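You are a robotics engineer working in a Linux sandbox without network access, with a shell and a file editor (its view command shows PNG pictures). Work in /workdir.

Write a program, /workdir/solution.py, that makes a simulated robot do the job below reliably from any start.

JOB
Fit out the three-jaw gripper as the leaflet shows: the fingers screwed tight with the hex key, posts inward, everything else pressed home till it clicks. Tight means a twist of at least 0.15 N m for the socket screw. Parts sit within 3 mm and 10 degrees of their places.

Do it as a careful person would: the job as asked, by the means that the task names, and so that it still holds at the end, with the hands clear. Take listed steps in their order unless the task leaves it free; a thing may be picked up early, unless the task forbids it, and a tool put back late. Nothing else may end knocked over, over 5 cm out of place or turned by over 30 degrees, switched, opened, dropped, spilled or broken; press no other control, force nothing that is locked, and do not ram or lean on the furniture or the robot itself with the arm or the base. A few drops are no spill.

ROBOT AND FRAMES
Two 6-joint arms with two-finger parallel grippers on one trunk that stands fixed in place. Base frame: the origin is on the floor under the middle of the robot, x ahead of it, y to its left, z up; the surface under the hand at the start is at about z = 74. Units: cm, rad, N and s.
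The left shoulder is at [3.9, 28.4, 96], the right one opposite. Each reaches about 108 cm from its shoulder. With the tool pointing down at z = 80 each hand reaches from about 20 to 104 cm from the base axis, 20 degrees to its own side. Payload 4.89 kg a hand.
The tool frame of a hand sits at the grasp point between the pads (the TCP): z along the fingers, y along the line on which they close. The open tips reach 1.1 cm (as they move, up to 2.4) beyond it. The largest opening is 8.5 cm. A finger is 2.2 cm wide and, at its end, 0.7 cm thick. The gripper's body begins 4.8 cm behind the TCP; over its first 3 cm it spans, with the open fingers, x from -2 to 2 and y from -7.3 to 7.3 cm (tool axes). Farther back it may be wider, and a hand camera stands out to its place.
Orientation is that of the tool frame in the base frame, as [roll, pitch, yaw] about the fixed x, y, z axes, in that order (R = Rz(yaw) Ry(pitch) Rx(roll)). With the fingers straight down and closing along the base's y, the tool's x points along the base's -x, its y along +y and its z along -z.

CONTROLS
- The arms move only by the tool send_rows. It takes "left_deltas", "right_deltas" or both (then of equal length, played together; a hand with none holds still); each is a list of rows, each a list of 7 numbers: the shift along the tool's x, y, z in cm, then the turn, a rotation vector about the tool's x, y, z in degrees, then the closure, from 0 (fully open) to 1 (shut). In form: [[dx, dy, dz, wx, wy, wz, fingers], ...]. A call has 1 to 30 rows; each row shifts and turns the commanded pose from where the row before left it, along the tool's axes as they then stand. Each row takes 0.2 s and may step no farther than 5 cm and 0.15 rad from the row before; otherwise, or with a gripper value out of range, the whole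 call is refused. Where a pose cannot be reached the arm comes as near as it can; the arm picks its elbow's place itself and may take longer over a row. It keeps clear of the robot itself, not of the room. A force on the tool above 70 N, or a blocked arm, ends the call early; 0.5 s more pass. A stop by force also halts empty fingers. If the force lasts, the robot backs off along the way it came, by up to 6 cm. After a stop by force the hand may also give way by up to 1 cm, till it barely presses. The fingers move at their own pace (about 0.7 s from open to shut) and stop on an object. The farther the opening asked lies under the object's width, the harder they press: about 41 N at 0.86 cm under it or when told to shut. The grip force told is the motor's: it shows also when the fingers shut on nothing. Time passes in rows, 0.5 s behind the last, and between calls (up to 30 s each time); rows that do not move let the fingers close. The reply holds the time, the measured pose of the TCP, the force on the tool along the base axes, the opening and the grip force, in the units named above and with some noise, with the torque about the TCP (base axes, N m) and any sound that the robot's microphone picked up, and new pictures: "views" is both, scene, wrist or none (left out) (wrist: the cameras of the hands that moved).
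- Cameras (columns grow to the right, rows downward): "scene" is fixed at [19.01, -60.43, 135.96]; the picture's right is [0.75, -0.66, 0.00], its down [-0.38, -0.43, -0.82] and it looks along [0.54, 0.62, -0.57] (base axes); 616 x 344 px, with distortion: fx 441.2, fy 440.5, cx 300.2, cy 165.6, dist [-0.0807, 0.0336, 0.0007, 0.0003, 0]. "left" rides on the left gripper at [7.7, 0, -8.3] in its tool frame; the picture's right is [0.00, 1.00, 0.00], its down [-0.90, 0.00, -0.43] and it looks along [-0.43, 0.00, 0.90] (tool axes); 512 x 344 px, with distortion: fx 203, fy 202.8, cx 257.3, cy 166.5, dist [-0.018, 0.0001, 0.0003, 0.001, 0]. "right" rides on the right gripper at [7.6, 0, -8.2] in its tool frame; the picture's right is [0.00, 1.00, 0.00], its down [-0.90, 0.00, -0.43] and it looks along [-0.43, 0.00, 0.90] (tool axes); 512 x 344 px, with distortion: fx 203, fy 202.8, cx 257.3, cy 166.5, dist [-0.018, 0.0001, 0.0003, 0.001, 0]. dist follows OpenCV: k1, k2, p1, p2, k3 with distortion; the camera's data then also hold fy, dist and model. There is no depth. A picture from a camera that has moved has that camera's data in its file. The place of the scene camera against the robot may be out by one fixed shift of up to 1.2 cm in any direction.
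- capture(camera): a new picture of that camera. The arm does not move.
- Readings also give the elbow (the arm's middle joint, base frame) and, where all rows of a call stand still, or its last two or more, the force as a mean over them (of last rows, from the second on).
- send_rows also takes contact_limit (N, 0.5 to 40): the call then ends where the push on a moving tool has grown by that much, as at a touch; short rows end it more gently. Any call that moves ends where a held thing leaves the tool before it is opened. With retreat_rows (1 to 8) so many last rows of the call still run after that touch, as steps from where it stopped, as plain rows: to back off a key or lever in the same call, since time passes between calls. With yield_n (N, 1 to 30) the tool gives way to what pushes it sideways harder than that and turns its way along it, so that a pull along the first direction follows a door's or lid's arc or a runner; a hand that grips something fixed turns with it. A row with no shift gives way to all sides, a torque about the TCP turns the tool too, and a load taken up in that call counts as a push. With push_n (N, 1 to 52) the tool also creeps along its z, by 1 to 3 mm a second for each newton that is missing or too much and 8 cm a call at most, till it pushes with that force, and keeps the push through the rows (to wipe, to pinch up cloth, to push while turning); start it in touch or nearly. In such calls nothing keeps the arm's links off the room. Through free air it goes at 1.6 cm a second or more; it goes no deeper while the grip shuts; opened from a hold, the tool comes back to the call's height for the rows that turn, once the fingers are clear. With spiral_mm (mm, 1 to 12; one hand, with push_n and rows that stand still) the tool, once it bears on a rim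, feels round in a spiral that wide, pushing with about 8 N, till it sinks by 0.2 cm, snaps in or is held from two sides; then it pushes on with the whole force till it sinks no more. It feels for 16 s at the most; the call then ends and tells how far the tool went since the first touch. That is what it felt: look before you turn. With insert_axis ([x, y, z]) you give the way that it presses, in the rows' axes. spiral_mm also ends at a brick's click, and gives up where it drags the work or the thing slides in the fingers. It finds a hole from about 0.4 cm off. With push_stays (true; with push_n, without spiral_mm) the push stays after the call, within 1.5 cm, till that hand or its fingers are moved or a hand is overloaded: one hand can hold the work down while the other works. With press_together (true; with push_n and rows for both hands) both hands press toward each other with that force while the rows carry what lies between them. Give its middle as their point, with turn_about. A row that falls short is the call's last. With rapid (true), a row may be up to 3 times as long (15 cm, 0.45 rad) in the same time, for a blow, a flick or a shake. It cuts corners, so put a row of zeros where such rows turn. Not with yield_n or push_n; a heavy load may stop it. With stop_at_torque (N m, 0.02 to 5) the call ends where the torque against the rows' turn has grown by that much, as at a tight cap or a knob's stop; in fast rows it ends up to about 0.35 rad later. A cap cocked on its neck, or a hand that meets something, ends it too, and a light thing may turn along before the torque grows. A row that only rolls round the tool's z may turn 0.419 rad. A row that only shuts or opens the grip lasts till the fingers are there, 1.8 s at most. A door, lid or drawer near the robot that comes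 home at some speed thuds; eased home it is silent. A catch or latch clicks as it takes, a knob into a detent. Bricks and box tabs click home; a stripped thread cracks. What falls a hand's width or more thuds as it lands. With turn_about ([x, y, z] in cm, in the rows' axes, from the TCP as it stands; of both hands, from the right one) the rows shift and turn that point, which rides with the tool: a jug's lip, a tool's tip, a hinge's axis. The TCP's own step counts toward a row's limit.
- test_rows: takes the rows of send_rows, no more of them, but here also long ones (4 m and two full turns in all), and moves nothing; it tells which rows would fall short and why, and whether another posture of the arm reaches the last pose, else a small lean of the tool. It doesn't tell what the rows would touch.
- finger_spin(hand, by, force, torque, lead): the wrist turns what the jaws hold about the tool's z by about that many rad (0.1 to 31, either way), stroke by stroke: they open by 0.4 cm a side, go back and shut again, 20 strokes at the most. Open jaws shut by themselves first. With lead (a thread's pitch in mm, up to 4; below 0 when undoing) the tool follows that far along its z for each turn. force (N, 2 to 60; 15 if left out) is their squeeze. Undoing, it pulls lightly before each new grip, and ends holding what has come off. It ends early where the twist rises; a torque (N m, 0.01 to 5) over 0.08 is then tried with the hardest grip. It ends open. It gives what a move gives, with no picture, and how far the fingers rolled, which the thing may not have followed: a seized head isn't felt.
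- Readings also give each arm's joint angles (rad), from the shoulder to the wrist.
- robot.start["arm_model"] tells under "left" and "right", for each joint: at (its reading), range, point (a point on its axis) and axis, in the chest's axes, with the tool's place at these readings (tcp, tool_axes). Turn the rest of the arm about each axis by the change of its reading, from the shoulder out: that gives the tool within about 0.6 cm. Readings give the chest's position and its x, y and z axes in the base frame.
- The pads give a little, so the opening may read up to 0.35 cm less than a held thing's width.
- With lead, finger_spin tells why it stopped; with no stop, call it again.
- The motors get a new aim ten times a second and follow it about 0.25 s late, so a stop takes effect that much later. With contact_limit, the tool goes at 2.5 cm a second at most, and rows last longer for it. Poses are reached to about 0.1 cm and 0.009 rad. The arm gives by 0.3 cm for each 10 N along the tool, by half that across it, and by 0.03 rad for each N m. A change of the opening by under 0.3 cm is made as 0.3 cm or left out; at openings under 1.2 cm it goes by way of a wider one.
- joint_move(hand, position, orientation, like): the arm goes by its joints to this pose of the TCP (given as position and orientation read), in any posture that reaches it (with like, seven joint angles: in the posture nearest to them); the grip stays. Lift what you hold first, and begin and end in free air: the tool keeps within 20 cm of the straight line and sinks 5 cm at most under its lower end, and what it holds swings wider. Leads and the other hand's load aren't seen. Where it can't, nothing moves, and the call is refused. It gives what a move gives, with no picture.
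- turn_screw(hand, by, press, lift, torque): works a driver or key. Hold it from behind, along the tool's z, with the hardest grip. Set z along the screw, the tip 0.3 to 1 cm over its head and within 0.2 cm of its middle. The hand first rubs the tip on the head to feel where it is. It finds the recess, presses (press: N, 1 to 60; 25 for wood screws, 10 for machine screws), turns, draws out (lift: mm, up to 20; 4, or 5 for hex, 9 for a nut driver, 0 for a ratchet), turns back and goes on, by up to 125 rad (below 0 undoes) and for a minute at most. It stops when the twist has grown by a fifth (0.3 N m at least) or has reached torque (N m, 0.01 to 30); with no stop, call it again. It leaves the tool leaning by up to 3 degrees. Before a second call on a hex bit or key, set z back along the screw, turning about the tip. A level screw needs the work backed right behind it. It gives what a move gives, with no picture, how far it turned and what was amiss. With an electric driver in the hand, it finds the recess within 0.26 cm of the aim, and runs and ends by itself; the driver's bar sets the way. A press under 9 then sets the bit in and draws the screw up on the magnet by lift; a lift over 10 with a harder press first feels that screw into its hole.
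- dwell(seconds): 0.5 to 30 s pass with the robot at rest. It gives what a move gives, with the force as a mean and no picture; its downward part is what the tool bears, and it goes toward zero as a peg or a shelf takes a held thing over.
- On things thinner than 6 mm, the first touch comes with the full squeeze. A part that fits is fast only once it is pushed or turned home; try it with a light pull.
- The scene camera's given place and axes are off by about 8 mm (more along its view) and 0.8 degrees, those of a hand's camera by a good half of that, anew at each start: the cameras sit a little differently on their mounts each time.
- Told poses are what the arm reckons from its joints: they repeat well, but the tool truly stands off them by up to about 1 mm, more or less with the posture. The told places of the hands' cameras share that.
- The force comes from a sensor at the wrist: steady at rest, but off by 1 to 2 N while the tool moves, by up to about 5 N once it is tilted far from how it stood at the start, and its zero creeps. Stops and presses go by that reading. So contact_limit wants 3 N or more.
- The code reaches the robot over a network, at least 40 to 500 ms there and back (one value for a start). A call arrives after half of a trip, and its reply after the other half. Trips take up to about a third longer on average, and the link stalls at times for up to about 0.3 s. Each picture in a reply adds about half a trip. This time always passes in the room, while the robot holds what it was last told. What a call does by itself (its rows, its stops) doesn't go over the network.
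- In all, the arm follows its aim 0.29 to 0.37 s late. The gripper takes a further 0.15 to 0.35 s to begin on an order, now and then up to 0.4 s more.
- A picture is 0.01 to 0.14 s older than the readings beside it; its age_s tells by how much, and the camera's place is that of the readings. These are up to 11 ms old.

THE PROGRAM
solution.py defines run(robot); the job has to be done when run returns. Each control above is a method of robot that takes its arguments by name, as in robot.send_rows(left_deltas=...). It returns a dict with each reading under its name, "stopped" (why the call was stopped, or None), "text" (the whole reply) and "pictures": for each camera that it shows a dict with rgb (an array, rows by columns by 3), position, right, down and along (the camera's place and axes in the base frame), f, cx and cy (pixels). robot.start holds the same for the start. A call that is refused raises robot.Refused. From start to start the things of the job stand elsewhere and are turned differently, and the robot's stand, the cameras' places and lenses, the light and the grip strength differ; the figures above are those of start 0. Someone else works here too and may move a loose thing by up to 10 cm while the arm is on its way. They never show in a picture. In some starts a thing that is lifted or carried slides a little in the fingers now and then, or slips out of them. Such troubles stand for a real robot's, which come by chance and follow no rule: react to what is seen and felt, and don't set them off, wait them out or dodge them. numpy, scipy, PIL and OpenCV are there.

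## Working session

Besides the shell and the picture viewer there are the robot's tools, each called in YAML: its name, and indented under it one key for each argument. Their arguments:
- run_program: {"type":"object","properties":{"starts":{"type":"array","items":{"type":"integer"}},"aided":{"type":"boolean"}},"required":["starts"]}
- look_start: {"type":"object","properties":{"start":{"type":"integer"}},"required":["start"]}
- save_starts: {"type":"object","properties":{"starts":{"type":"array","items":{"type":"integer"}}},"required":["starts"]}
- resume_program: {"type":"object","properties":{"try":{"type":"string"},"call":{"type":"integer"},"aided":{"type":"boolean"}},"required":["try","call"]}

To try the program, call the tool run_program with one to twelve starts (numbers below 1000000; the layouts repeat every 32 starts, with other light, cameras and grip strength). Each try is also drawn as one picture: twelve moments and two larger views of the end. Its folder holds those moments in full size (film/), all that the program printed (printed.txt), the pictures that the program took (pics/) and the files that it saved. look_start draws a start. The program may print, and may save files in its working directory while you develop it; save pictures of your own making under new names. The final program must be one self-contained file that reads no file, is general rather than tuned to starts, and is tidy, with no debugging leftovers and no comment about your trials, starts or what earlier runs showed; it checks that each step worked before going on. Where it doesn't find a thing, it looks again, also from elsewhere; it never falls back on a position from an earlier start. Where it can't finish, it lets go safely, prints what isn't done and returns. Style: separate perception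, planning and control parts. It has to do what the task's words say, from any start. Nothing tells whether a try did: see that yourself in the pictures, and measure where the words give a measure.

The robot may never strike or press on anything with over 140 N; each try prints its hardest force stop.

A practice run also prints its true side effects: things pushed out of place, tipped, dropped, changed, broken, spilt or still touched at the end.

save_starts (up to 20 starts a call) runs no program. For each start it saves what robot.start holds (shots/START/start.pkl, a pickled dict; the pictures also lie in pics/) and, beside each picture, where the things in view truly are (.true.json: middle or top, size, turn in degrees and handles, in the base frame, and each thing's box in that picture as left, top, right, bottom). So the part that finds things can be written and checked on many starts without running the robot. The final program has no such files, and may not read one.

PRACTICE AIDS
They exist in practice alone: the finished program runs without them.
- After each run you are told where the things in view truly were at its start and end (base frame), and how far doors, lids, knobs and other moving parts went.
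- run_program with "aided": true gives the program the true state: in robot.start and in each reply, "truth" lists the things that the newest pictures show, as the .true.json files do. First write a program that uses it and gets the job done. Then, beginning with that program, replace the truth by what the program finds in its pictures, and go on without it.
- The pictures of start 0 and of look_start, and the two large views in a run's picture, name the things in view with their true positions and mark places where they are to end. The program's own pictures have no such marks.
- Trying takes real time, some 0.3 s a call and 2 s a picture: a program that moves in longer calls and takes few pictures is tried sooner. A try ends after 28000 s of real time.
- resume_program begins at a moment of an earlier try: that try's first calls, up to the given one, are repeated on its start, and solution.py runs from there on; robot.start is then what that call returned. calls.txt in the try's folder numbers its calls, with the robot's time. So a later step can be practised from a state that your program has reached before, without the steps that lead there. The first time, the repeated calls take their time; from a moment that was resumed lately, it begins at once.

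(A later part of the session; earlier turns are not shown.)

```bash
cd /workdir; cat src/c_plan.py
```

```text
# ======================================================================
# Planning
# ======================================================================

TRAVEL = 94.0           # the height at which an empty hand passes over everything
KEY_TRAVEL = 99.0       # the same with the key in it
PARK = {"left": Pose([50, 35, 102], tool()), "right": Pose([48, -46, 102], tool())}


def first(choices):
    return next(filter(None, choices), None)


def free_yaw(hand, position):
    """The tool's yaw at which the wrist is in the middle of its roll."""
    reach = position[:2] - vec(6, 42 * SIDE[hand])
    return heading(reach) + SIDE[hand] * np.degrees(np.arcsin(13.6 / max(norm(reach), 20)))


def lean_and_yaw(hand, pose):
    """A pose's orientation as a lean from the vertical and a yaw within the wrist's roll."""
    lean, middle = swing(-UP, pose.R[:, 2]), free_yaw(hand, pose.p)
    return lean, middle + wrap(heading(-turn(-lean) @ pose.R[:, 0]) - middle)


def poses_between(hand, start, end, step):
    """Poses a row apart; the yaw goes the way round that the wrist can follow."""
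    a, b = (np.r_[pose.p, *lean_and_yaw(hand, pose)] for pose in (start, end))
    d = b - a
    only_rolls = norm(d[:3]) < 0.1 and norm(d[3:6]) < 0.3
    turning = norm(d[3:6]) + abs(d[6])
    count = max(1, int(np.ceil(max(norm(d[:3]) / step, turning / (22 if only_rolls else 8.4)) - 1e-6)))
    states = [a + d * (i + 1) / count for i in range(count)]
    return [Pose(s[:3], turn(s[3:6]) @ tool(s[6])) for s in states]


def rows_along(hand, path, step):
    rows, last = [], path[0]
    for start, end in zip(path, path[1:]):
        for pose in poses_between(hand, start, end, step):
            change = last.inverse() @ pose
            row = np.r_[change.p, turn_vector(change.R)]
            if abs(row[5]) > 8.5:
                row[:5] = 0
            rows.append(row)
            last = last @ Pose(row[:3], turn(row[3:]))
    return rows


class Arm:
    """One arm's kinematics; angles count from those at which the robot describes it."""

    def __init__(self, model, chest):
        used = [i for i, axis in enumerate(model["axis"]) if any(axis)]
        self.points = chest @ np.array(model["point"])[used]
        self.axes = np.array(model["axis"])[used] @ chest.R.T
        self.limits = np.degrees(np.array(model["range"]) - np.array(model["at"])[:, None])[used]
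        self.tool = chest @ Pose(model["tcp"], np.array(model["tool_axes"]).T)

    def forward(self, angles):
        frame, points, axes = Pose(), [], []
        for point, axis, R in zip(self.points, self.axes, turn(self.axes * angles[:, None])):
            points.append(frame @ point)
            axes.append(frame.R @ axis)
            frame = frame @ Pose(point - R @ point, R)
        return frame @ self.tool, np.array(points), np.array(axes)

    def spine(self, goal):
        """Points along the arm from the elbow to the hand with the tool at a pose; None if that is out of reach."""
        angles = np.zeros(6)
        for _ in range(30):
            pose, points, axes = self.forward(angles)
            z = pose.R[:, 2]
            error = np.r_[goal.p - pose.p, 30 * np.cross(z, goal.R[:, 2])]
            if norm(error) < 0.05:
                break
            jacobian = np.c_[np.cross(axes, pose.p - points), 30 * (axes - np.outer(axes @ z, z))].T
            step = np.degrees(np.linalg.solve(jacobian.T @ jacobian + 4 * np.eye(6), jacobian.T @ error))
            angles = np.clip(angles + step / max(1, np.abs(step).max() / 25), *(self.limits + vec(10, -10)).T)
        else:
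            return None
        if norm((points[3] - points[0])[:2]) < 15.5 or min(points[5, 0], goal.p[0]) < 23:
            return None
        middle = self.limits[5].mean()
        if abs(wrap(turn_vector(goal.R @ pose.R.T) @ axes[5] - middle)) > self.limits[5, 1] - middle - 15:
            return None
        return np.vstack([np.linspace(a, b, 6) for a, b in zip(points[2:], points[3:])])


@cache
def hand_points(gap):
    """Points on the fingers and points on the rest of the hand."""
    solids = hand_solids(gap)
    return np.vstack([s.skin(0.5) for s in solids[:4]]), np.vstack([s.skin(1.2) for s in solids[4:]])


@dataclass
class Grip:
    hand: str
    part: Part
    pose: Pose
    width: float
    opening: float
    ready: bool             # whether the part can go on to its place from this grip, or has to be laid down first

    @property
    def held(self):
        """The part's pose in the tool frame."""
        return self.pose.inverse() @ self.part.pose

    @property
    def hover(self):
        return self.pose.ahead(-8)


def stands_out(kind):
    """How much of a lying part's head is left free for the second hand."""
    return {PIN: 1.3, SCREW: 1.45, LOOSE_KEY: 3.2}.get(kind, 1.7)


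def held_by_head(kind):
    """A lying part's pose in the hand that has taken it over."""
    depth = {PIN: 1.0, SCREW: 0.95, LOOSE_KEY: 2.7}.get(kind, 1.4)
    return Pose([0, 0, tip_reach(2) - depth + kind.half_length], DOWN)


def width_across(kind, z):
    """A part's width under fingers that close across its axis at z."""
    return 2 * float(kind.radius(z + np.linspace(-0.9, 0.9, 7)).max())


def ways_to_hold(part, ready):
    """Each as: the point between the pads, the closing direction, the width, how far the tips may pass, a cost."""
    kind, centre, (along, across, axis) = part.kind, part.pose.p, part.pose.R.T
    if kind is KEY:
        return [(centre + 4.2 * axis, across, 1.9, 2.5, 0)]
    if kind is FINGER:
        bar = centre - 1.6 * axis
        if part.usable:
            return [(bar + x * along, across, 2.0, 0.5, abs(x)) for x in (0, 0.8)] + [(bar, along, 5.2, 0.5, 4)]
        ways = ((bar, along, 5.2), (bar + along, across, 2.0), (bar + along, axis, 1.15))
        return [(point, way, width, 0.8, 0) for point, way, width in ways if abs(way[2]) < 0.5]
    if abs(axis[2]) > 0.9:
        return [(centre + 0.2 * UP, towards(yaw), width_across(kind, 0), 0.75, 0) for yaw in range(0, 180, 20)]
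    across = unit(np.cross(UP, axis))
    deepest = float(kind.radius(kind.half_length)) - 0.12
    if ready:
        z = kind.half_length - stands_out(kind) - 1.1
        return [(centre + z * axis, across, width_across(kind, z), min(deepest, 0.4) if kind is SCREW else deepest, 0)]
    end = kind.half_length - 0.15
    crosswise = [*itertools.product((0, 0.8, -0.8), (0, 20, -20, 40, -40)), (end, 0), (-end, 0)]
    return [(centre + z * axis, turn(UP, skew) @ across, width_across(kind, z), deepest,
             2 * abs(z) + abs(skew) * (1 + abs(z)) / 12) for z, skew in crosswise] + [
        (centre, turn(UP, skew) @ axis, 2 * kind.half_length, deepest, 2 + abs(skew) / 8)
        for skew in (0, 12, -12) if kind.is_round]


LAY_ANGLES = np.array(list(itertools.product(range(-60, 33, 4), range(-32, 33, 4))))
LAY_LEANS = np.array([tool(0, pitch, roll) for pitch, roll in LAY_ANGLES])


def lean_to_lay(kind, held_turn):
    """The tool's lean that brings a held part nearest to its posture of use, and how far off that leaves it."""
    off = kind.tipped(LAY_LEANS[:, 2] @ held_turn)
    best = np.argmin(off + 0.2 * np.abs(LAY_ANGLES).sum(1))
    return LAY_LEANS[best], off[best]


def stances(hand, part, ready):
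    """Every way worth trying for the fingers to stand round a part, the cheapest first.

    Each as: a cost, the pose of the point midway between the fingertips, the width, how far the tips may pass."""
    kind = part.kind
    rolls = (0,) if ready and not kind.lies else (0, 8, -8, 16, -16) + (() if ready else (26, -26))
    pitches, sides = ((0,), (0,)) if ready else ((0, 12, -12, 24, -24, 36, -36, 48, -48), (0, 0.7, -0.7))
    leans = [(abs(roll) / 8 + abs(pitch) / 15, turn(X, roll) @ turn(Y, pitch)) for roll in rolls for pitch in pitches]
    bearable = 15 + max(0, kind.tipped(part.pose.R[2]) - 90)
    found = []
    for (point, way, width, deepest, cost), sign in itertools.product(ways_to_hold(part, ready), (1, -1)):
        y = sign * way
        square = part.axis if ready and kind.lies and kind is not SCREW else y
        z = unit(square * square[2] - UP)
        level = np.c_[np.cross(y, z), y, z]
        cost += abs(wrap(heading(-level[:, 0]) - free_yaw(hand, point))) / 200
        for dearer, lean in leans:
            pose = Pose(point, level @ lean)
            if not part.usable:
                dearer += max(0, lean_to_lay(kind, pose.R.T @ part.pose.R)[1] - bearable) / 5
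            found += [(cost + dearer + abs(x), pose @ Pose(-x * X), width, deepest) for x in sides]
    return sorted(found, key=lambda stance: stance[0])


NUDGE = 3.5             # how far a hemmed-in part is pushed
NUDGE_STANCES = list(itertools.product((0, 90, 180, 270), (0, 12, -12, 24, -24, 36, -36), (0, 20, -20),
                                       (0, 0.5, -0.5, 1, -1, 1.3, -1.3)))      # yaw, pitch, roll, offset to the side


class Terrain:
    """How high things stand over the table, with a margin above and around them."""
    CORNER, CELL, SIZE = vec(0, -90), 0.5, 360

    def __init__(self, solids):
        skin = np.vstack([solid.skin(max(0.7, solid.half.max() / 30)) for solid in solids])
        tops = np.full((self.SIZE, self.SIZE), TABLE + 1.2)
        np.maximum.at(tops, self.cells(skin), skin[:, 2])
        self.tops = ndimage.maximum_filter(tops, 7) + 1.5

    def cells(self, points):
        return tuple(np.clip((points[:, :2] - self.CORNER) / self.CELL, 0, self.SIZE - 1).astype(int).T)

    def lack(self, points):
        """How far these points would have to rise to be clear of it."""
        return (self.tops[self.cells(points)] - points[:, 2]).max()


def load_points(gap, kind=None, held=None):
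    """Points on the hand and on what it holds, in the tool frame."""
    load = [solid.skin(0.7) for solid in placed(kind.solids, held)] if kind else []
    return np.vstack([*hand_points(round(gap, 1)), *load])


class Planner:
    """Chooses grips, places and poses that the arms reach with room to spare."""

    def __init__(self, bench, start):
        chest = Pose(start["chest position"], np.array(start["chest axes"]).T)
        self.bench, self.failed = bench, []
        self.arms = {hand: Arm(start["arm_model"][hand], chest) for hand in SIDE}
        self.parked = {hand: np.vstack([self.arms[hand].spine(PARK[hand]), PARK[hand].p]) for hand in SIDE}

    def reaches(self, hand, *poses):
        tall = [rod(7, 0, 12.6).placed(self.bench.frame), *self.bench.key.solids]
        for pose in poses:
            spine = self.arms[hand].spine(pose)
            if spine is None or clearance(self.bench.room(), spine).min() < 7 or clearance(tall, spine[:-3]).min() < 6:
                return False
            if norm(spine[:, None] - self.parked[OTHER[hand]]).min() < 19:
                return False
        return True

    def nearby(self, point, but=None):
        """The obstacles that a hand at this point could meet, the nearest first."""
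        solids = [(s.distance(point), s) for s in self.bench.obstacles(but)]
        return [s for distance, s in sorted(solids, key=lambda pair: pair[0]) if distance < 28]

    @staticmethod
    def has_room(pose, gap, obstacles, margin):
        """Whether the hand stays clear, even if it is off to any side by the margin."""
        fingers, rest = hand_points(round(gap, 1))
        fingers, rest = ((pose @ fingers)[:, None] + ring(margin, 0, 4)), pose @ rest
        for solid in obstacles:
            distance = solid.distance(pose.p)
            if distance < 4 + gap / 2 and solid.distance(fingers).min() < 0.05:
                return False
            if distance < 20 and solid.distance(rest).min() < min(0.4 + 1.5 * margin, 0.1 + 4 * margin):
                return False
        return True

    def has_failed(self, pose):
        return any(norm(pose.p - other.p) < 0.7 and abs(pose.R[:, 1] @ other.R[:, 1]) > 0.98 for other in self.failed)

    def find_grip(self, hand, part, ready, accept=lambda grip: True):
        """The best grip on a part: upright, deep and wide open, as far as its surroundings allow."""
        if ready and not part.usable or not 22 < norm(part.pose.p[:2] - self.arms[hand].points[0, :2]) < 95:
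            return None
        obstacles = self.nearby(part.pose.p, part)
        body = np.vstack([s.skin(0.5) for s in placed(part.kind.solids, part.pose)])
        sunk = min(clearance(obstacles, body).min(), 0)
        allowances = [(1.6, 0.32, 0), (1.0, 0.2, 1.5), (0.6, 0.12, 6)]     # spare opening, margin, cost
        allowances += [] if ready else [(1.6, 0.03, 9), (0.6, 0.03, 14)]
        best, least = None, np.inf
        for cost, tips, width, deepest in stances(hand, part, ready):
            if cost >= least:
                break
            local = tips.local(body)
            between = local[np.abs(local[:, 0]) < 1.15, 1]
            tips, span = tips @ Pose(Y * (between.max() + between.min()) / 2), np.ptp(between)
            depths = [*zip(np.linspace(deepest, min(deepest, 0.3), 3), (0, 1, 2))] + ([] if ready else [(0.12, 6)])
            grips = [(shallow + tight, margin,
                      Grip(hand, part, tips.ahead(depth - tip_reach(width)), width, min(span + spare, FULL_GAP), ready))
                     for depth, shallow in depths for spare, margin, tight in allowances]
            _, margin, easiest = grips[-1]
            if not (self.has_room(easiest.pose, easiest.opening, obstacles, margin) and accept(easiest)
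                    and self.reaches(hand, easiest.pose, easiest.hover.at_height(TRAVEL))):
                continue
            for dearer, margin, grip in sorted(grips, key=lambda choice: choice[0]):
                way_out = [grip.pose.ahead(-2), grip.pose.ahead(-5), grip.hover, grip.hover.shifted(4 * UP)]
                if (cost + dearer < least and not self.has_failed(grip.pose)
                        and self.has_room(grip.pose, width, obstacles, 0)
                        and all(self.has_room(pose, grip.opening, obstacles, margin) for pose in [grip.pose, *way_out])
                        and all(clearance(obstacles, body + pose.p - grip.pose.p).min() > sunk for pose in way_out)):
                    best, least = grip, cost + dearer
        return best

    def find_nudge(self, part):
        """A stroke of the shut fingertips that pushes a hemmed-in part to where it has more room.

        Gives the hand and the poses at which the stroke begins and ends."""
        obstacles, centre = self.nearby(part.pose.p, part), part.pose.p
        body = np.vstack([solid.skin(0.3) for solid in placed(part.kind.solids, part.pose)])
        walls = [solid for solid in obstacles if solid.corners()[:, 2].max() > body[:, 2].min() + 0.45]
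        tips, steps, choices = np.vstack([s.corners() for s in hand_solids(0)[:4]]), np.arange(-5, 0, 0.25), []
        for course in range(0, 360, 15):
            room = clearance(walls, body + np.linspace(0, NUDGE, 7)[:, None, None] * towards(course)).min(1)
            if room.min() > room[0] - 0.15 and room[-1] > room[0] + 0.5:
                choices += [(abs(side) + (abs(pitch) + abs(roll)) / 15 + (yaw % 180) / 90 - 2 * min(room[-1], 2),
                             towards(course), tool(course + 90 + yaw, pitch, roll), side)
                            for yaw, pitch, roll, side in NUDGE_STANCES]
        for _, way, R, side in sorted(choices, key=lambda choice: choice[0]):
            points = tips @ R.T
            level = Pose(centre + side * np.cross(UP, way) - tip_reach(0) * R[:, 2], R)
            floor = self.bench.floor(level.p + points + np.arange(-2, NUDGE)[:, None, None] * way).max()
            level = level.at_height(floor + 0.12 - points[:, 2].min())
            apart = clearance(hand_solids(0)[:4], level.local(body - steps[:, None, None] * way)).min(1)
            if apart[0] < 0.4 or apart.min() > -0.15:
                continue
            start = level.shifted(steps[np.argmax(apart < 0.4) - 1] * way)
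            stroke = [start.shifted(distance * way) for distance in np.linspace(0, NUDGE + 0.5, 5)]
            poses = stroke + [pose.ahead(-back) for pose in (start, stroke[-1]) for back in (2, 5, 8)]
            if not self.has_failed(start) and all(self.has_room(pose, 0, obstacles, 0.12) for pose in poses):
                for hand in self.hands_for(part):
                    if self.reaches(hand, start, stroke[-1], start.ahead(-8).at_height(TRAVEL)):
                        return hand, start, stroke[-1]
        return None

    def lift_off(self, grip, points):
        """The nearest pose back along a grip at which the hand and its part are clear of everything."""
        terrain = Terrain(self.bench.obstacles())
        poses = [grip.pose.ahead(-distance) for distance in np.arange(3, 8.0)]
        return first(pose for pose in poses if terrain.lack(pose @ points) <= 0) or grip.hover

    def low_way(self, hand, start, goal, points):
        """A path to above the goal, close over the table and what stands on it, so that a fall does little harm."""
        terrain, poses, heights = Terrain(self.bench.obstacles()), [start, *poses_between(hand, start, goal, 3)], []
        for pose in poses:
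            spine = self.arms[hand].spine(pose)
            arm = [] if spine is None else (spine[:, None] + ring(4.5, -5, 6))
            heights.append(pose.p[2] + terrain.lack(np.vstack([pose @ points, *arm])))
        heights = np.minimum(ndimage.maximum_filter1d(heights, 3), KEY_TRAVEL)
        heights[[0, -1]] = np.maximum(heights[[0, -1]], [start.p[2], goal.p[2]])
        path = [pose.at_height(z) for pose, z in zip(poses, ndimage.grey_closing(heights, 5))]
        return [path[0], *path]

    def mount_pose(self, hand, kind, held, place, gap):
        """The tool pose that puts a held part at its place on the fixture; round parts may turn as they like."""
        home = self.bench.fixtures[hand] @ place
        obstacles = self.nearby(home.p)
        poses = [home @ Pose(R=turn(UP, yaw)) @ held.inverse() for yaw in range(0, 360, 15 if kind.is_round else 360)]
        poses.sort(key=lambda pose: abs(lean_and_yaw(hand, pose)[1] - free_yaw(hand, pose.p)))
        if not self.reaches(hand, poses[0], poses[0].at_height(TRAVEL)):
            return None
        for margin, pose in itertools.product((0.6, 0.3, 0.1), poses[:16]):
            if self.has_room(pose, gap, obstacles, margin):
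                return pose
        return None

    def holder_pose(self, hand, held):
        """The tool pose that stands the held key in its holder, turned as it was if the arm can."""
        poses = [self.bench.key.pose @ Pose(R=turn(UP, yaw)) @ held.inverse() for yaw in (0, 180)]
        return first(pose for pose in poses if self.reaches(hand, pose, pose.at_height(TRAVEL)))

    def ready_grip(self, hand, part, place):
        """A grip from which the part can go on to its place: in the same hand, or a lying part in the other."""
        kind = part.kind
        if not kind.lies:
            return self.find_grip(hand, part, True,
                                  lambda g: self.mount_pose(hand, kind, g.held, place, g.width + 1) is not None)
        taker, held = OTHER[hand], held_by_head(kind)
        goal = self.holder_pose(taker, held) if kind is LOOSE_KEY else self.mount_pose(taker, kind, held, place, 3)
        return goal and self.find_grip(hand, part, True)

    def any_grip(self, part):
        return first(self.find_grip(hand, part, False) for hand in self.hands_for(part))

    @staticmethod
    def hands_for(part):
        return sorted(SIDE, key=lambda hand: -SIDE[hand] * part.pose.p[1])

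    def open_spots(self, hand):
        """Places on bare table where both hands can get at a thing, the roomiest first."""
        bench = self.bench
        spots = bench.frame @ grid(np.arange(bench.front + 7, 8, 1.5), np.arange(-30, 30.1, 1.5))
        spots = spots[spots[:, 0] > 32]
        unlucky = [Solid(pose.at_height(TABLE), [0.1] * 3) for pose in self.failed]
        room = np.minimum(clearance(bench.obstacles()[1:] + unlucky, spots + UP), 7)
        return spots[np.argsort(0.08 * np.abs(spots[:, 1] - 6 * SIDE[hand]) - room)[:40]]

    def lay_down_pose(self, hand, kind, held, gap):
        """A tool pose that puts a held part on open table, as near to its posture of use as may be.

        After a grip has failed, another spot and another turn are chosen."""
        lean, _ = lean_to_lay(kind, held.R)
        yaws = np.roll([0, 45, 90, -45, 135, -90], -len(self.failed))
        for spot, yaw in itertools.product(self.open_spots(hand), yaws):
            turned = Pose(R=turn(UP, free_yaw(hand, spot) + yaw * SIDE[hand]) @ lean)
            points = turned @ load_points(gap, kind, held)
            pose = turned.shifted(spot - vec(*(turned @ held.p)[:2], points[:, 2].min()))
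            obstacles, way_out = self.nearby(spot), [pose.shifted(0.5 * UP), pose.ahead(-6)]
            if (clearance(obstacles, points + pose.p + UP).min() > 0.8 and self.reaches(hand, *way_out)
                    and all(self.has_room(step, gap, obstacles, 0.6) for step in way_out)):
                return pose
        raise Failed(f"there is no room to lay the {kind.name} down")

    def meeting(self, giver, kind, held):
        """The poses of both hands, leaning toward each other, at which one takes the part's head from the other.

        They meet as low as there is room for, and well inside the table's edge."""
        taker, head, bench = OTHER[giver], kind.half_length * UP, self.bench
        taking = Pose(R=turn(X, -45 * SIDE[taker]) @ tool())
        R = min((turn(X, -45 * SIDE[giver]) @ tool(yaw) for yaw in (90, -90)),
                key=lambda R: R @ held.R[:, 2] @ taking.R[:, 2])
        giving = Pose(R=turn(swing(R @ held.R[:, 2], -taking.R[:, 2])) @ R)
        giving, taking = (pose.shifted(-(pose @ own @ head)) for pose, own in
                          ((giving, held), (taking, held_by_head(kind))))
        empty = [pose.ahead(-back) @ load_points(3.5) for pose in (giving, taking) for back in (0, 5, 10)]
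        points = np.vstack([giving @ load_points(3.5, kind, held), *empty])
        terrain = Terrain(bench.obstacles())
        spots = grid(np.maximum(bench.frame.p[0] + np.arange(-18, -10, 1.5), 35), np.arange(-12, 12.1, 2))
        spots[:, 2] = [terrain.lack(points + spot) for spot in spots]
        inside = bench.frame.local(spots)[:, 0] - bench.front
        for spot in spots[np.argsort(spots[:, 2] + 0.1 * np.abs(spots[:, 1]) - 0.4 * inside)]:
            poses = giving.shifted(spot), taking.shifted(spot)
            if all(self.reaches(hand, pose, pose.ahead(-10)) for hand, pose in zip((giver, taker), poses)):
                return poses
        raise Failed(f"there is no room to hand the {kind.name} over")

    def turns_screw(self, hand, place):
        """Whether a hand can work the key over a screw."""
        above = Pose(self.bench.frame @ place.p, tool(free_yaw(hand, self.bench.frame @ place.p)))
        return self.reaches(hand, above.at_height(KEY_TRAVEL), above.at_height(KEY_TRAVEL - 6))

    def gauge_pose(self, hand, length):
        """A tool pose at which the held key's tip stands on open table."""
        for spot in self.open_spots(hand):
            pose = Pose(spot + length * UP, tool(free_yaw(hand, spot)))
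            if self.has_room(pose, 2, self.nearby(spot), 0.6) and self.reaches(hand, pose):
                return pose
        raise Failed("there is no room to gauge the key")

    def key_grip(self, key, place):
        """A grip on the key by a hand that can turn this screw, and as many of the others as may be."""
        hands = sorted(self.hands_for(key), key=lambda hand: -sum(self.turns_screw(hand, p) for p in PLACES[SCREW]))
        return first(self.find_grip(hand, key, True) for hand in hands if self.turns_screw(hand, place))

    def stays_in_reach(self, part):
        """Whether a part could still be taken when all that comes before it is mounted."""
        bench, kinds = self.bench, list(PLACES)
        mounted, parts = bench.mounted, bench.parts
        bench.mounted = [Part(kind, bench.frame @ place) for kind in kinds[:kinds.index(part.kind) + 1]
                         for place in PLACES[kind]]
        bench.parts = []
        grips = [self.find_grip(hand, part, True) for hand in SIDE]
        bench.mounted, bench.parts = mounted, parts
        return any(grips)
```

```bash
cd /workdir; cat src/d_control.py; sed -n 1,300p src/e_job.py
```

```text
# ======================================================================
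# Control
# ======================================================================

class Hands:
    """Moves the two hands along paths of poses and keeps track of what they were told."""

    def __init__(self, robot):
        self.robot, self.reply, self.clicks = robot, robot.start, 0
        self.aim = {hand: self.pose(hand) for hand in SIDE}
        self.opening = {hand: 0.0 if self.squeeze(hand) > 10 else self.gap(hand) for hand in SIDE}
        self.gripped = {hand: self.gap(hand) for hand in SIDE}      # the gap at which the fingers last came to rest
        self.mount = {hand: Pose(CAMERA_MOUNT.p, CAMERA_MOUNT.R) for hand in SIDE}

    def pose(self, hand):
        R = Rotation.from_euler("xyz", self.reply[hand + "_orientation"]).as_matrix()
        return Pose(self.reply[hand + "_position"], R)

    def gap(self, hand):
        return float(np.clip(self.reply[hand + "_finger_gap"], 0, FULL_GAP))

    def squeeze(self, hand):
        return self.reply[hand + "_gripper_force"]

    def force(self, hand):
        return norm(vec(*self.reply[hand + "_wrist_force"]))

    def twist(self, hand):
        return self.reply[hand + "_torque"][2]

    def send(self, rows, views="none", **options):
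        """Plays six-number rows at the present openings; tells why they were stopped, if so."""
        count = max(map(len, rows.values()))
        deltas = {}
        for hand, own in rows.items():
            closure = float(np.clip(1 - self.opening[hand] / FULL_GAP, 0, 1))
            own = list(own) + [np.zeros(6)] * (count - len(own))
            deltas[hand + "_deltas"] = [[*map(float, row), closure] for row in own]
        for first in range(0, count, 30):
            piece = {name: own[first:first + 30] for name, own in deltas.items()}
            self.reply = self.robot.send_rows(**piece, **options, views=views if first + 30 >= count else "none")
            self.clicks += "snap" in str(self.reply.get("heard"))
            if self.reply["stopped"]:
                break
        return self.reply["stopped"]

    def move(self, paths, step=4.5, **options):
        rows = {hand: rows_along(hand, [self.aim[hand], *path], step) for hand, path in paths.items()}
        stopped = self.send(rows, **options)
        for hand, path in paths.items():
            self.aim[hand] = self.reckon_aim(hand, path[-1], bool(stopped) or "push_n" in options)
        return stopped

    def reckon_aim(self, hand, goal, cut_short):
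        """Where the commanded pose now lies: at the goal, unless the readings say otherwise."""
        now = self.pose(hand)
        error = now.p - goal.p
        p = goal.p + np.where(np.abs(error) > 0.12, error, 0.25 * error)
        if cut_short:
            p[2] = now.p[2]
        return Pose(p, now.R if norm(turn_vector(now.R.T @ goal.R)) > 0.5 else goal.R)

    def go(self, paths, **options):
        """Moves through free air and makes sure that the hands arrive."""
        for _ in range(3):
            stopped = self.move(paths, **options)
            if stopped:
                raise Failed(f"a move was stopped ({stopped})")
            if all(is_near(self.pose(hand), path[-1], 0.25, 1.5) for hand, path in paths.items()):
                return
            if any(self.force(hand) > 12 for hand in paths):
                raise Failed("a hand has met something")
            paths = {hand: [path[-1]] * 3 for hand, path in paths.items()}
        raise Failed("an arm does not get where it should")

    def way_to(self, hand, goal):
        """An empty hand's path to a pose: straight if it is close by, else up, over and down."""
        now = self.aim[hand]
        if is_near(now.at_height(0), goal.at_height(0), 1.5, 12):
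            return [goal]
        return [now.at_height(max(now.p[2], TRAVEL)), goal.at_height(max(goal.p[2], TRAVEL)), goal]

    def touch(self, hand, goal, limit=4, step=0.2):
        """Moves toward a pose until something is felt; tells how far short it ended."""
        self.move({hand: [goal]}, step, contact_limit=limit)
        return norm(self.pose(hand).p - goal.p) if self.reply["stopped"] else 0.0

    def push(self, hand, force, **options):
        """Pushes along the tool for a moment."""
        self.move({hand: [self.aim[hand]] * 4}, push_n=force, **options)

    def roll(self, hand, angle, pivot, pace=12, **options):
        """Rolls the tool clockwise, as seen from above, about a point that rides with it."""
        count = int(np.ceil(abs(angle) / pace))
        stopped = self.send({hand: [vec(0, 0, 0, 0, 0, angle / count)] * count}, turn_about=pivot.tolist(), **options)
        self.aim[hand] = self.pose(hand)
        return stopped

    def back_off(self, hand, distance):
        """Draws back along the tool from a contact; the commanded pose may lie deeper than the tool does."""
        self.move({hand: [self.aim[hand].ahead(-distance)]}, 1.5)

    def set_gap(self, hand, gap):
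        self.opening[hand] = gap
        self.send({hand: [np.zeros(6)]})
        self.gripped[hand] = self.gap(hand)
        return self.gap(hand)

    def holds(self, hand):
        return self.opening[hand] == 0 and self.gap(hand) > 0.35

    def views(self):
        return [View(picture, hand, self.pose(hand), self.mount[hand], self.gap(hand))
                for hand, picture in self.reply["pictures"].items() if hand in SIDE]

    def look(self, paths):
        """Moves, lets the hands come to rest, and gives what their cameras see."""
        stopped = self.move({hand: [*path, path[-1], path[-1]] for hand, path in paths.items()}, views="wrist")
        if stopped:
            raise Failed(f"a move was stopped ({stopped})")
        return [view for view in self.views() if view.hand in paths]


# ======================================================================
# The job
# ======================================================================

TIGHT = 0.25            # N m, with a margin over the twist that is asked for
SCREW_TRAVEL = 0.8      # from where a screw rests to where it is home
STROKE = 0.1            # how far a screw sinks in one stroke of the wrist
RECESS = 0.5            # how far the key goes into a screw's head
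KEY_REACH = 10.3        # the key is gripped anew once its tip has slid this far beyond the TCP


class Job:
    """The leaflet's steps, each made of looking, planning, moving and checking."""

    def __init__(self, robot):
        self.robot, self.hands = robot, Hands(robot)
        self.bench = self.planner = None
        self.troubles, self.upset = (Failed, robot.Refused), False
        self.held = {}      # hand: the kind of part in it, and that part's pose in the tool frame

    # ---- Looking

    def survey(self, hub, round_=0):
        """Both hands look over their halves of the table, from other places in each round."""
        stations = [((-14, 34, 0, -10), (5, 34, 0, 0), (5, 14, 0, 0), (-14, 14, 0, -10)),
                    ((-6, 30, 70, 0), (10, 32, 40, 0), (8, 20, 60, 0), (-12, 20, 60, 0))][round_ % 2]
        views = []
        for hand in SIDE:
            self.hands.opening[hand] = FULL_GAP
        for x, y, yaw, pitch in stations:
            views += self.hands.look({hand: self.hands.way_to(hand, Pose(
                [max(hub[0] + x, 36), np.clip(hub[1] + side * y, -42, 40), 95], tool(side * yaw, pitch)))
                for hand, side in SIDE.items()})
        return views

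    def circle(self, hand, hub, height):
        """One hand looks at the fixture from four sides."""
        self.make_way(hand)
        views = []
        for yaw in (90, 0, -90, -179):
            pose = Pose([*hub[:2], height], tool(yaw * SIDE[hand]))
            views += self.hands.look({hand: [pose] if views else self.hands.way_to(hand, pose)})
        return views

    def get_bearings(self):
        """Finds the fixture, fits both cameras to it, and finds the parts."""
        hands = self.hands
        views = hands.views() or hands.look({hand: hands.way_to(hand, PARK[hand]) for hand in SIDE})
        overview = self.survey(find_fixture(views).p)
        fixture, fixtures, views = find_fixture(overview[4:]), {}, list(overview)
        for hand in SIDE:
            close = self.circle(hand, fixture.p, 86.5)
            fixtures[hand] = calibrate(close + [view for view in overview[4:] if view.hand == hand], fixture)
            views += close
        self.bench = Bench(fixtures, overview)
        if not self.take_stock(views):
            self.take_stock(views + self.survey(fixture.p, 1))
        if self.bench.key is None:
            raise Failed("the key is not to be seen")
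        self.planner = Planner(self.bench, self.robot.start)

    def take_stock(self, views):
        """Finds the loose parts; tells whether all of them showed beyond doubt."""
        bench, looks = self.bench, [Look(view, self.bench) for view in views]
        bench.parts = find_parts(looks, bench, {KEY: 1, LOOSE_KEY: int(bench.disturbed)})
        if bench.loose(KEY):
            bench.key = bench.loose(KEY)[0]
        elif bench.key:
            self.find_holder(looks)
        wanted = {kind: len(places) - sum(p.kind is kind for p in bench.mounted) for kind, places in PLACES.items()}
        bench.parts += find_parts(looks, bench, wanted)
        return sum(part.quality > 0.2 for part in bench.parts) > sum(wanted.values())

    def find_holder(self, looks):
        """Follows the key's empty holder if it has been moved."""
        place = self.bench.key.pose
        holder = first(find_parts(looks, self.bench, {HOLDER: 1}))
        if holder and 0.6 < norm((holder.pose.p - place.p)[:2]) < 12:
            place.p[:2] = holder.pose.p[:2]

    def search(self):
        """Looks for all the loose parts anew, and from more places if some do not show."""
        hub = self.bench.frame.p
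        views = self.survey(hub) + self.circle("left", hub, 90.5)
        if not self.take_stock(views):
            self.take_stock(views + self.survey(hub, 1))

    def sight(self, part, hand, pose):
        """Looks at a part from a pose and corrects its place; tells whether it was where it was thought to be."""
        bench, kind = self.bench, part.kind
        self.make_way(hand)
        look = Look(self.hands.look({hand: self.hands.way_to(hand, pose)})[0], bench)
        for other in bench.parts:
            if other is not part:
                look.hide(other)
        earlier = part.looks if kind.lies and bench.near_fixture(part.pose.p, 1.5) else []
        found = fit_posture(kind, part.posture, part.pose.p, 0, [look, *earlier], bench)
        rate(found, found.looks)
        if not found.plain:
            found = first(find_parts([look], bench, {kind: 1}))
        if found is None and bench.near_fixture(part.pose.p, 1):
            return True     # the fixture may hide it from here
        if found is None:
            bench.parts.remove(part)
            raise Failed(f"the {kind.name} is not where it was seen")
        way = UP if kind.is_round else X
        if kind in (KEY, PIN, PAD) and (found.pose.R @ way) @ (part.pose.R @ way) < 0:
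            found.reverse()
        if kind is PAD and bench.disturbed:
            find_bore(found)
        same = norm(found.pose.p - part.pose.p) < 0.6 and (found.pose.R @ way) @ (part.pose.R @ way) > 0.94
        part.pose, part.quality, part.posture, part.looks = found.pose, found.quality, found.posture, found.looks
        return same

    # ---- Handling

    def is_parked(self, hand):
        return is_near(self.hands.aim[hand], PARK[hand], 1, 5)

    def make_way(self, hand):
        other = OTHER[hand]
        if not self.is_parked(other):
            self.hands.go({other: self.hands.way_to(other, PARK[other])})

    def carry_over(self, hand, goal):
        points = load_points(self.hands.gap(hand), *self.held[hand])
        self.hands.go({hand: self.planner.low_way(hand, self.hands.aim[hand], goal, points)})
        self.check_hold(hand)

    def carry(self, hand, goal):
        """Carries a load to a pose in free air; the last of the way down goes by feel, in case it hangs low."""
        self.carry_over(hand, goal)
        if not is_near(self.hands.aim[hand], goal, 0.25, 2) and self.hands.touch(hand, goal, 6, 0.5) > 0.3:
            raise Failed(f"the {self.held[hand][0].name} met something on its way down")
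        self.check_hold(hand)

    def look_from(self, hand, pose):
        """What a loaded hand sees from a pose."""
        self.carry(hand, pose)
        return self.hands.look({hand: [pose]})[0]

    def grasp(self, part, plan):
        """Takes a part with the grip that a plan gives, after a close look; None if the plan gives none."""
        for _ in range(3):
            grip = plan(part)
            if grip is None:
                return None
            self.hands.opening[grip.hand] = grip.opening
            if self.sight(part, grip.hand, grip.hover):
                break
        grip = plan(part)
        if grip is not None:
            self.close_on(grip)
        return grip

    def close_on(self, grip):
        """Goes down to a part, to the very table for a thin one, takes it and lifts it."""
        hands, hand, kind = self.hands, grip.hand, grip.part.kind
        self.make_way(hand)
        hands.opening[hand] = grip.opening
        hands.go({hand: hands.way_to(hand, grip.hover) + [grip.pose.ahead(-5)]})
        beyond = 0.35 if kind in (PIN, SCREW) else 0
        short = hands.touch(hand, grip.pose.ahead(beyond), 4, 0.35)
        if short > beyond + 0.3:
            self.give_up_grip(grip, f"something is in the way of the {kind.name}")
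        if short:
            hands.back_off(hand, 0.08)
        gap = hands.set_gap(hand, 0)
        if not (abs(gap - grip.width) < 0.45 if grip.ready else gap > 0.4):
            self.give_up_grip(grip, f"the fingers did not close on the {kind.name}")
        self.bench.parts.remove(grip.part)
        self.held[hand] = LOOSE_KEY if kind is KEY else kind, grip.held
        hands.go({hand: [self.planner.lift_off(grip, load_points(gap, *self.held[hand]))]}, step=2)
        self.check_hold(hand)

    def give_up_grip(self, grip, reason):
        self.hands.set_gap(grip.hand, grip.opening)
        self.hands.go({grip.hand: [grip.hover]})
        if grip.part.kind is not KEY:
            self.planner.failed.append(grip.pose)
        raise Failed(reason)

    def check_hold(self, hand):
        """Makes sure that a hand still has its part, and by the same place."""
        hands, (kind, held) = self.hands, self.held[hand]
        if not hands.holds(hand):
            del self.held[hand]
            raise Failed(f"the {kind.name} slipped from the fingers")
        if abs(hands.gap(hand) - hands.gripped[hand]) > 0.3:
            hands.gripped[hand] = hands.gap(hand)
            self.held[hand] = kind, held.shifted(-3.5 * hands.aim[hand].R[2])
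            raise Failed(f"the {kind.name} slid down in the fingers")

    def lay_down(self, hand):
        """Puts what a hand holds on open table."""
        hands, (kind, held) = self.hands, self.held[hand]
        gap = min(hands.gap(hand) + 1.2, FULL_GAP)
        pose = self.planner.lay_down_pose(hand, kind, held, gap)
        self.make_way(hand)
        self.carry_over(hand, pose.shifted(2 * UP))
        hands.touch(hand, pose.at_height(TABLE), 4, 0.3)
        self.check_hold(hand)
        lying = hands.pose(hand) @ held
        hands.move({hand: [hands.aim[hand].shifted(0.05 * UP)]})
        hands.set_gap(hand, gap)
        del self.held[hand]
        hands.back_off(hand, 6)
        posture = kind.postures[int(kind.tipped(lying.R[2]) > 60)]
        yaw = heading(lying.R[:, 2 if posture[0] else 0])
        self.bench.parts.append(Part(kind, resting(kind, posture, self.bench, *lying.p[:2], yaw), 1.0, posture))

    def nudge(self, part):
        """Pushes a part away from what hems it in; tells whether there was a way to."""
        stroke = self.planner.find_nudge(part)
        if stroke is None:
            return False
        hands, (hand, start, end) = self.hands, stroke
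        self.planner.failed.append(start)
        self.make_way(hand)
        hands.opening[hand] = 0
        hands.go({hand: hands.way_to(hand, start.ahead(-8)) + [start.ahead(-5)]})
        if hands.touch(hand, start, 4, 0.35) < 0.3:
            hands.touch(hand, end, 6, 0.3)
        hands.back_off(hand, 8)
        return True

    def relocate(self, part):
        """Moves a part to open table. One that cannot be gripped, or was missed twice, is nudged instead."""
        misses = sum(norm(pose.p - part.pose.p) < 5 for pose in self.planner.failed)
        if misses % 3 != 2 and (grip := self.grasp(part, self.planner.any_grip)):
            self.lay_down(grip.hand)
            if part.usable:
                return
        elif not self.nudge(part):
            self.planner.failed.append(part.pose)
            raise Failed(f"there is no room to grip the {part.kind.name}")
        self.bench.disturbed = True
        self.search()

    def hand_over(self, giver):
        """The other hand takes a lying part by its head, so that it points along the fingers."""
        hands, taker, (kind, held) = self.hands, OTHER[giver], self.held[giver]
        giving, taking = self.planner.meeting(giver, kind, held)
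        width = 2 * kind.radius(kind.half_length)
        hands.opening[taker] = width + 1.8
        self.carry(giver, giving)
        hands.go({taker: hands.way_to(taker, taking.ahead(-10)) + [taking.ahead(-10), taking.ahead(-3)]})
        blocked = hands.touch(taker, taking, 5, 0.4) > 0.3
        if blocked or abs(hands.set_gap(taker, 0) - width) > 0.35:
            hands.set_gap(taker, width + 1.8)
            hands.go({taker: [taking.ahead(-10)]})
            raise Failed(f"the {kind.name} could not be handed over")
        hands.set_gap(giver, hands.gap(giver) + 1.6)
        del self.held[giver]
        self.held[taker] = kind, held_by_head(kind)
        back = giving.ahead(-10)
        hands.go({giver: [giving.ahead(-4).shifted(taking.R[:, 2]), back, back.at_height(TRAVEL), PARK[giver]]})
        self.check_hold(taker)
        return taker

    def fetch(self, kind, place=None):
        """Gets a part of this kind into a hand, ready to be mounted; tells which hand."""
        def plan(part):
            if kind is SCREW and self.bench.near_fixture(part.pose.p, 1):
                return None     # which end is the head does not show against the dark plate
            return first(self.planner.ready_grip(hand, part, place) for hand in self.planner.hands_for(part))

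        for _ in range(7):
            parts = self.bench.loose(kind)
            if not parts:
                raise Failed(f"no {kind.name} is to be seen")
            part = first(filter(plan, parts))
            if part is None:
                self.relocate(first(filter(self.planner.any_grip, parts)) or parts[0])
            elif grip := self.grasp(part, plan):
                return self.hand_over(grip.hand) if kind.lies else grip.hand
        raise Failed(f"no good grip on a {kind.name} was found")

    # ---- Mounting

    def insert(self, hand, place):
        """Sets the held part into its place, feeling for it if need be, and lets go; gives the tool's pose there."""
        hands, (kind, held) = self.hands, self.held[hand]
        gap = hands.gap(hand) + 1.2
        home = self.planner.mount_pose(hand, kind, held, place, gap)
        if home is None:
            raise Failed(f"there is no room to mount the {kind.name}")
        entry = 1.45 if kind is PIN else 1.25

        def height():
            return hands.pose(hand).p[2] - home.p[2]

        self.carry(hand, home.shifted((entry + 1) * UP))
        hands.touch(hand, home.shifted(-0.3 * UP))
        if height() > 0.45:
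            hands.push(hand, 8 if kind in (FINGER, SCREW) else 14, spiral_mm=4)
        if height() > entry - 0.35:
            hands.back_off(hand, 4)
```

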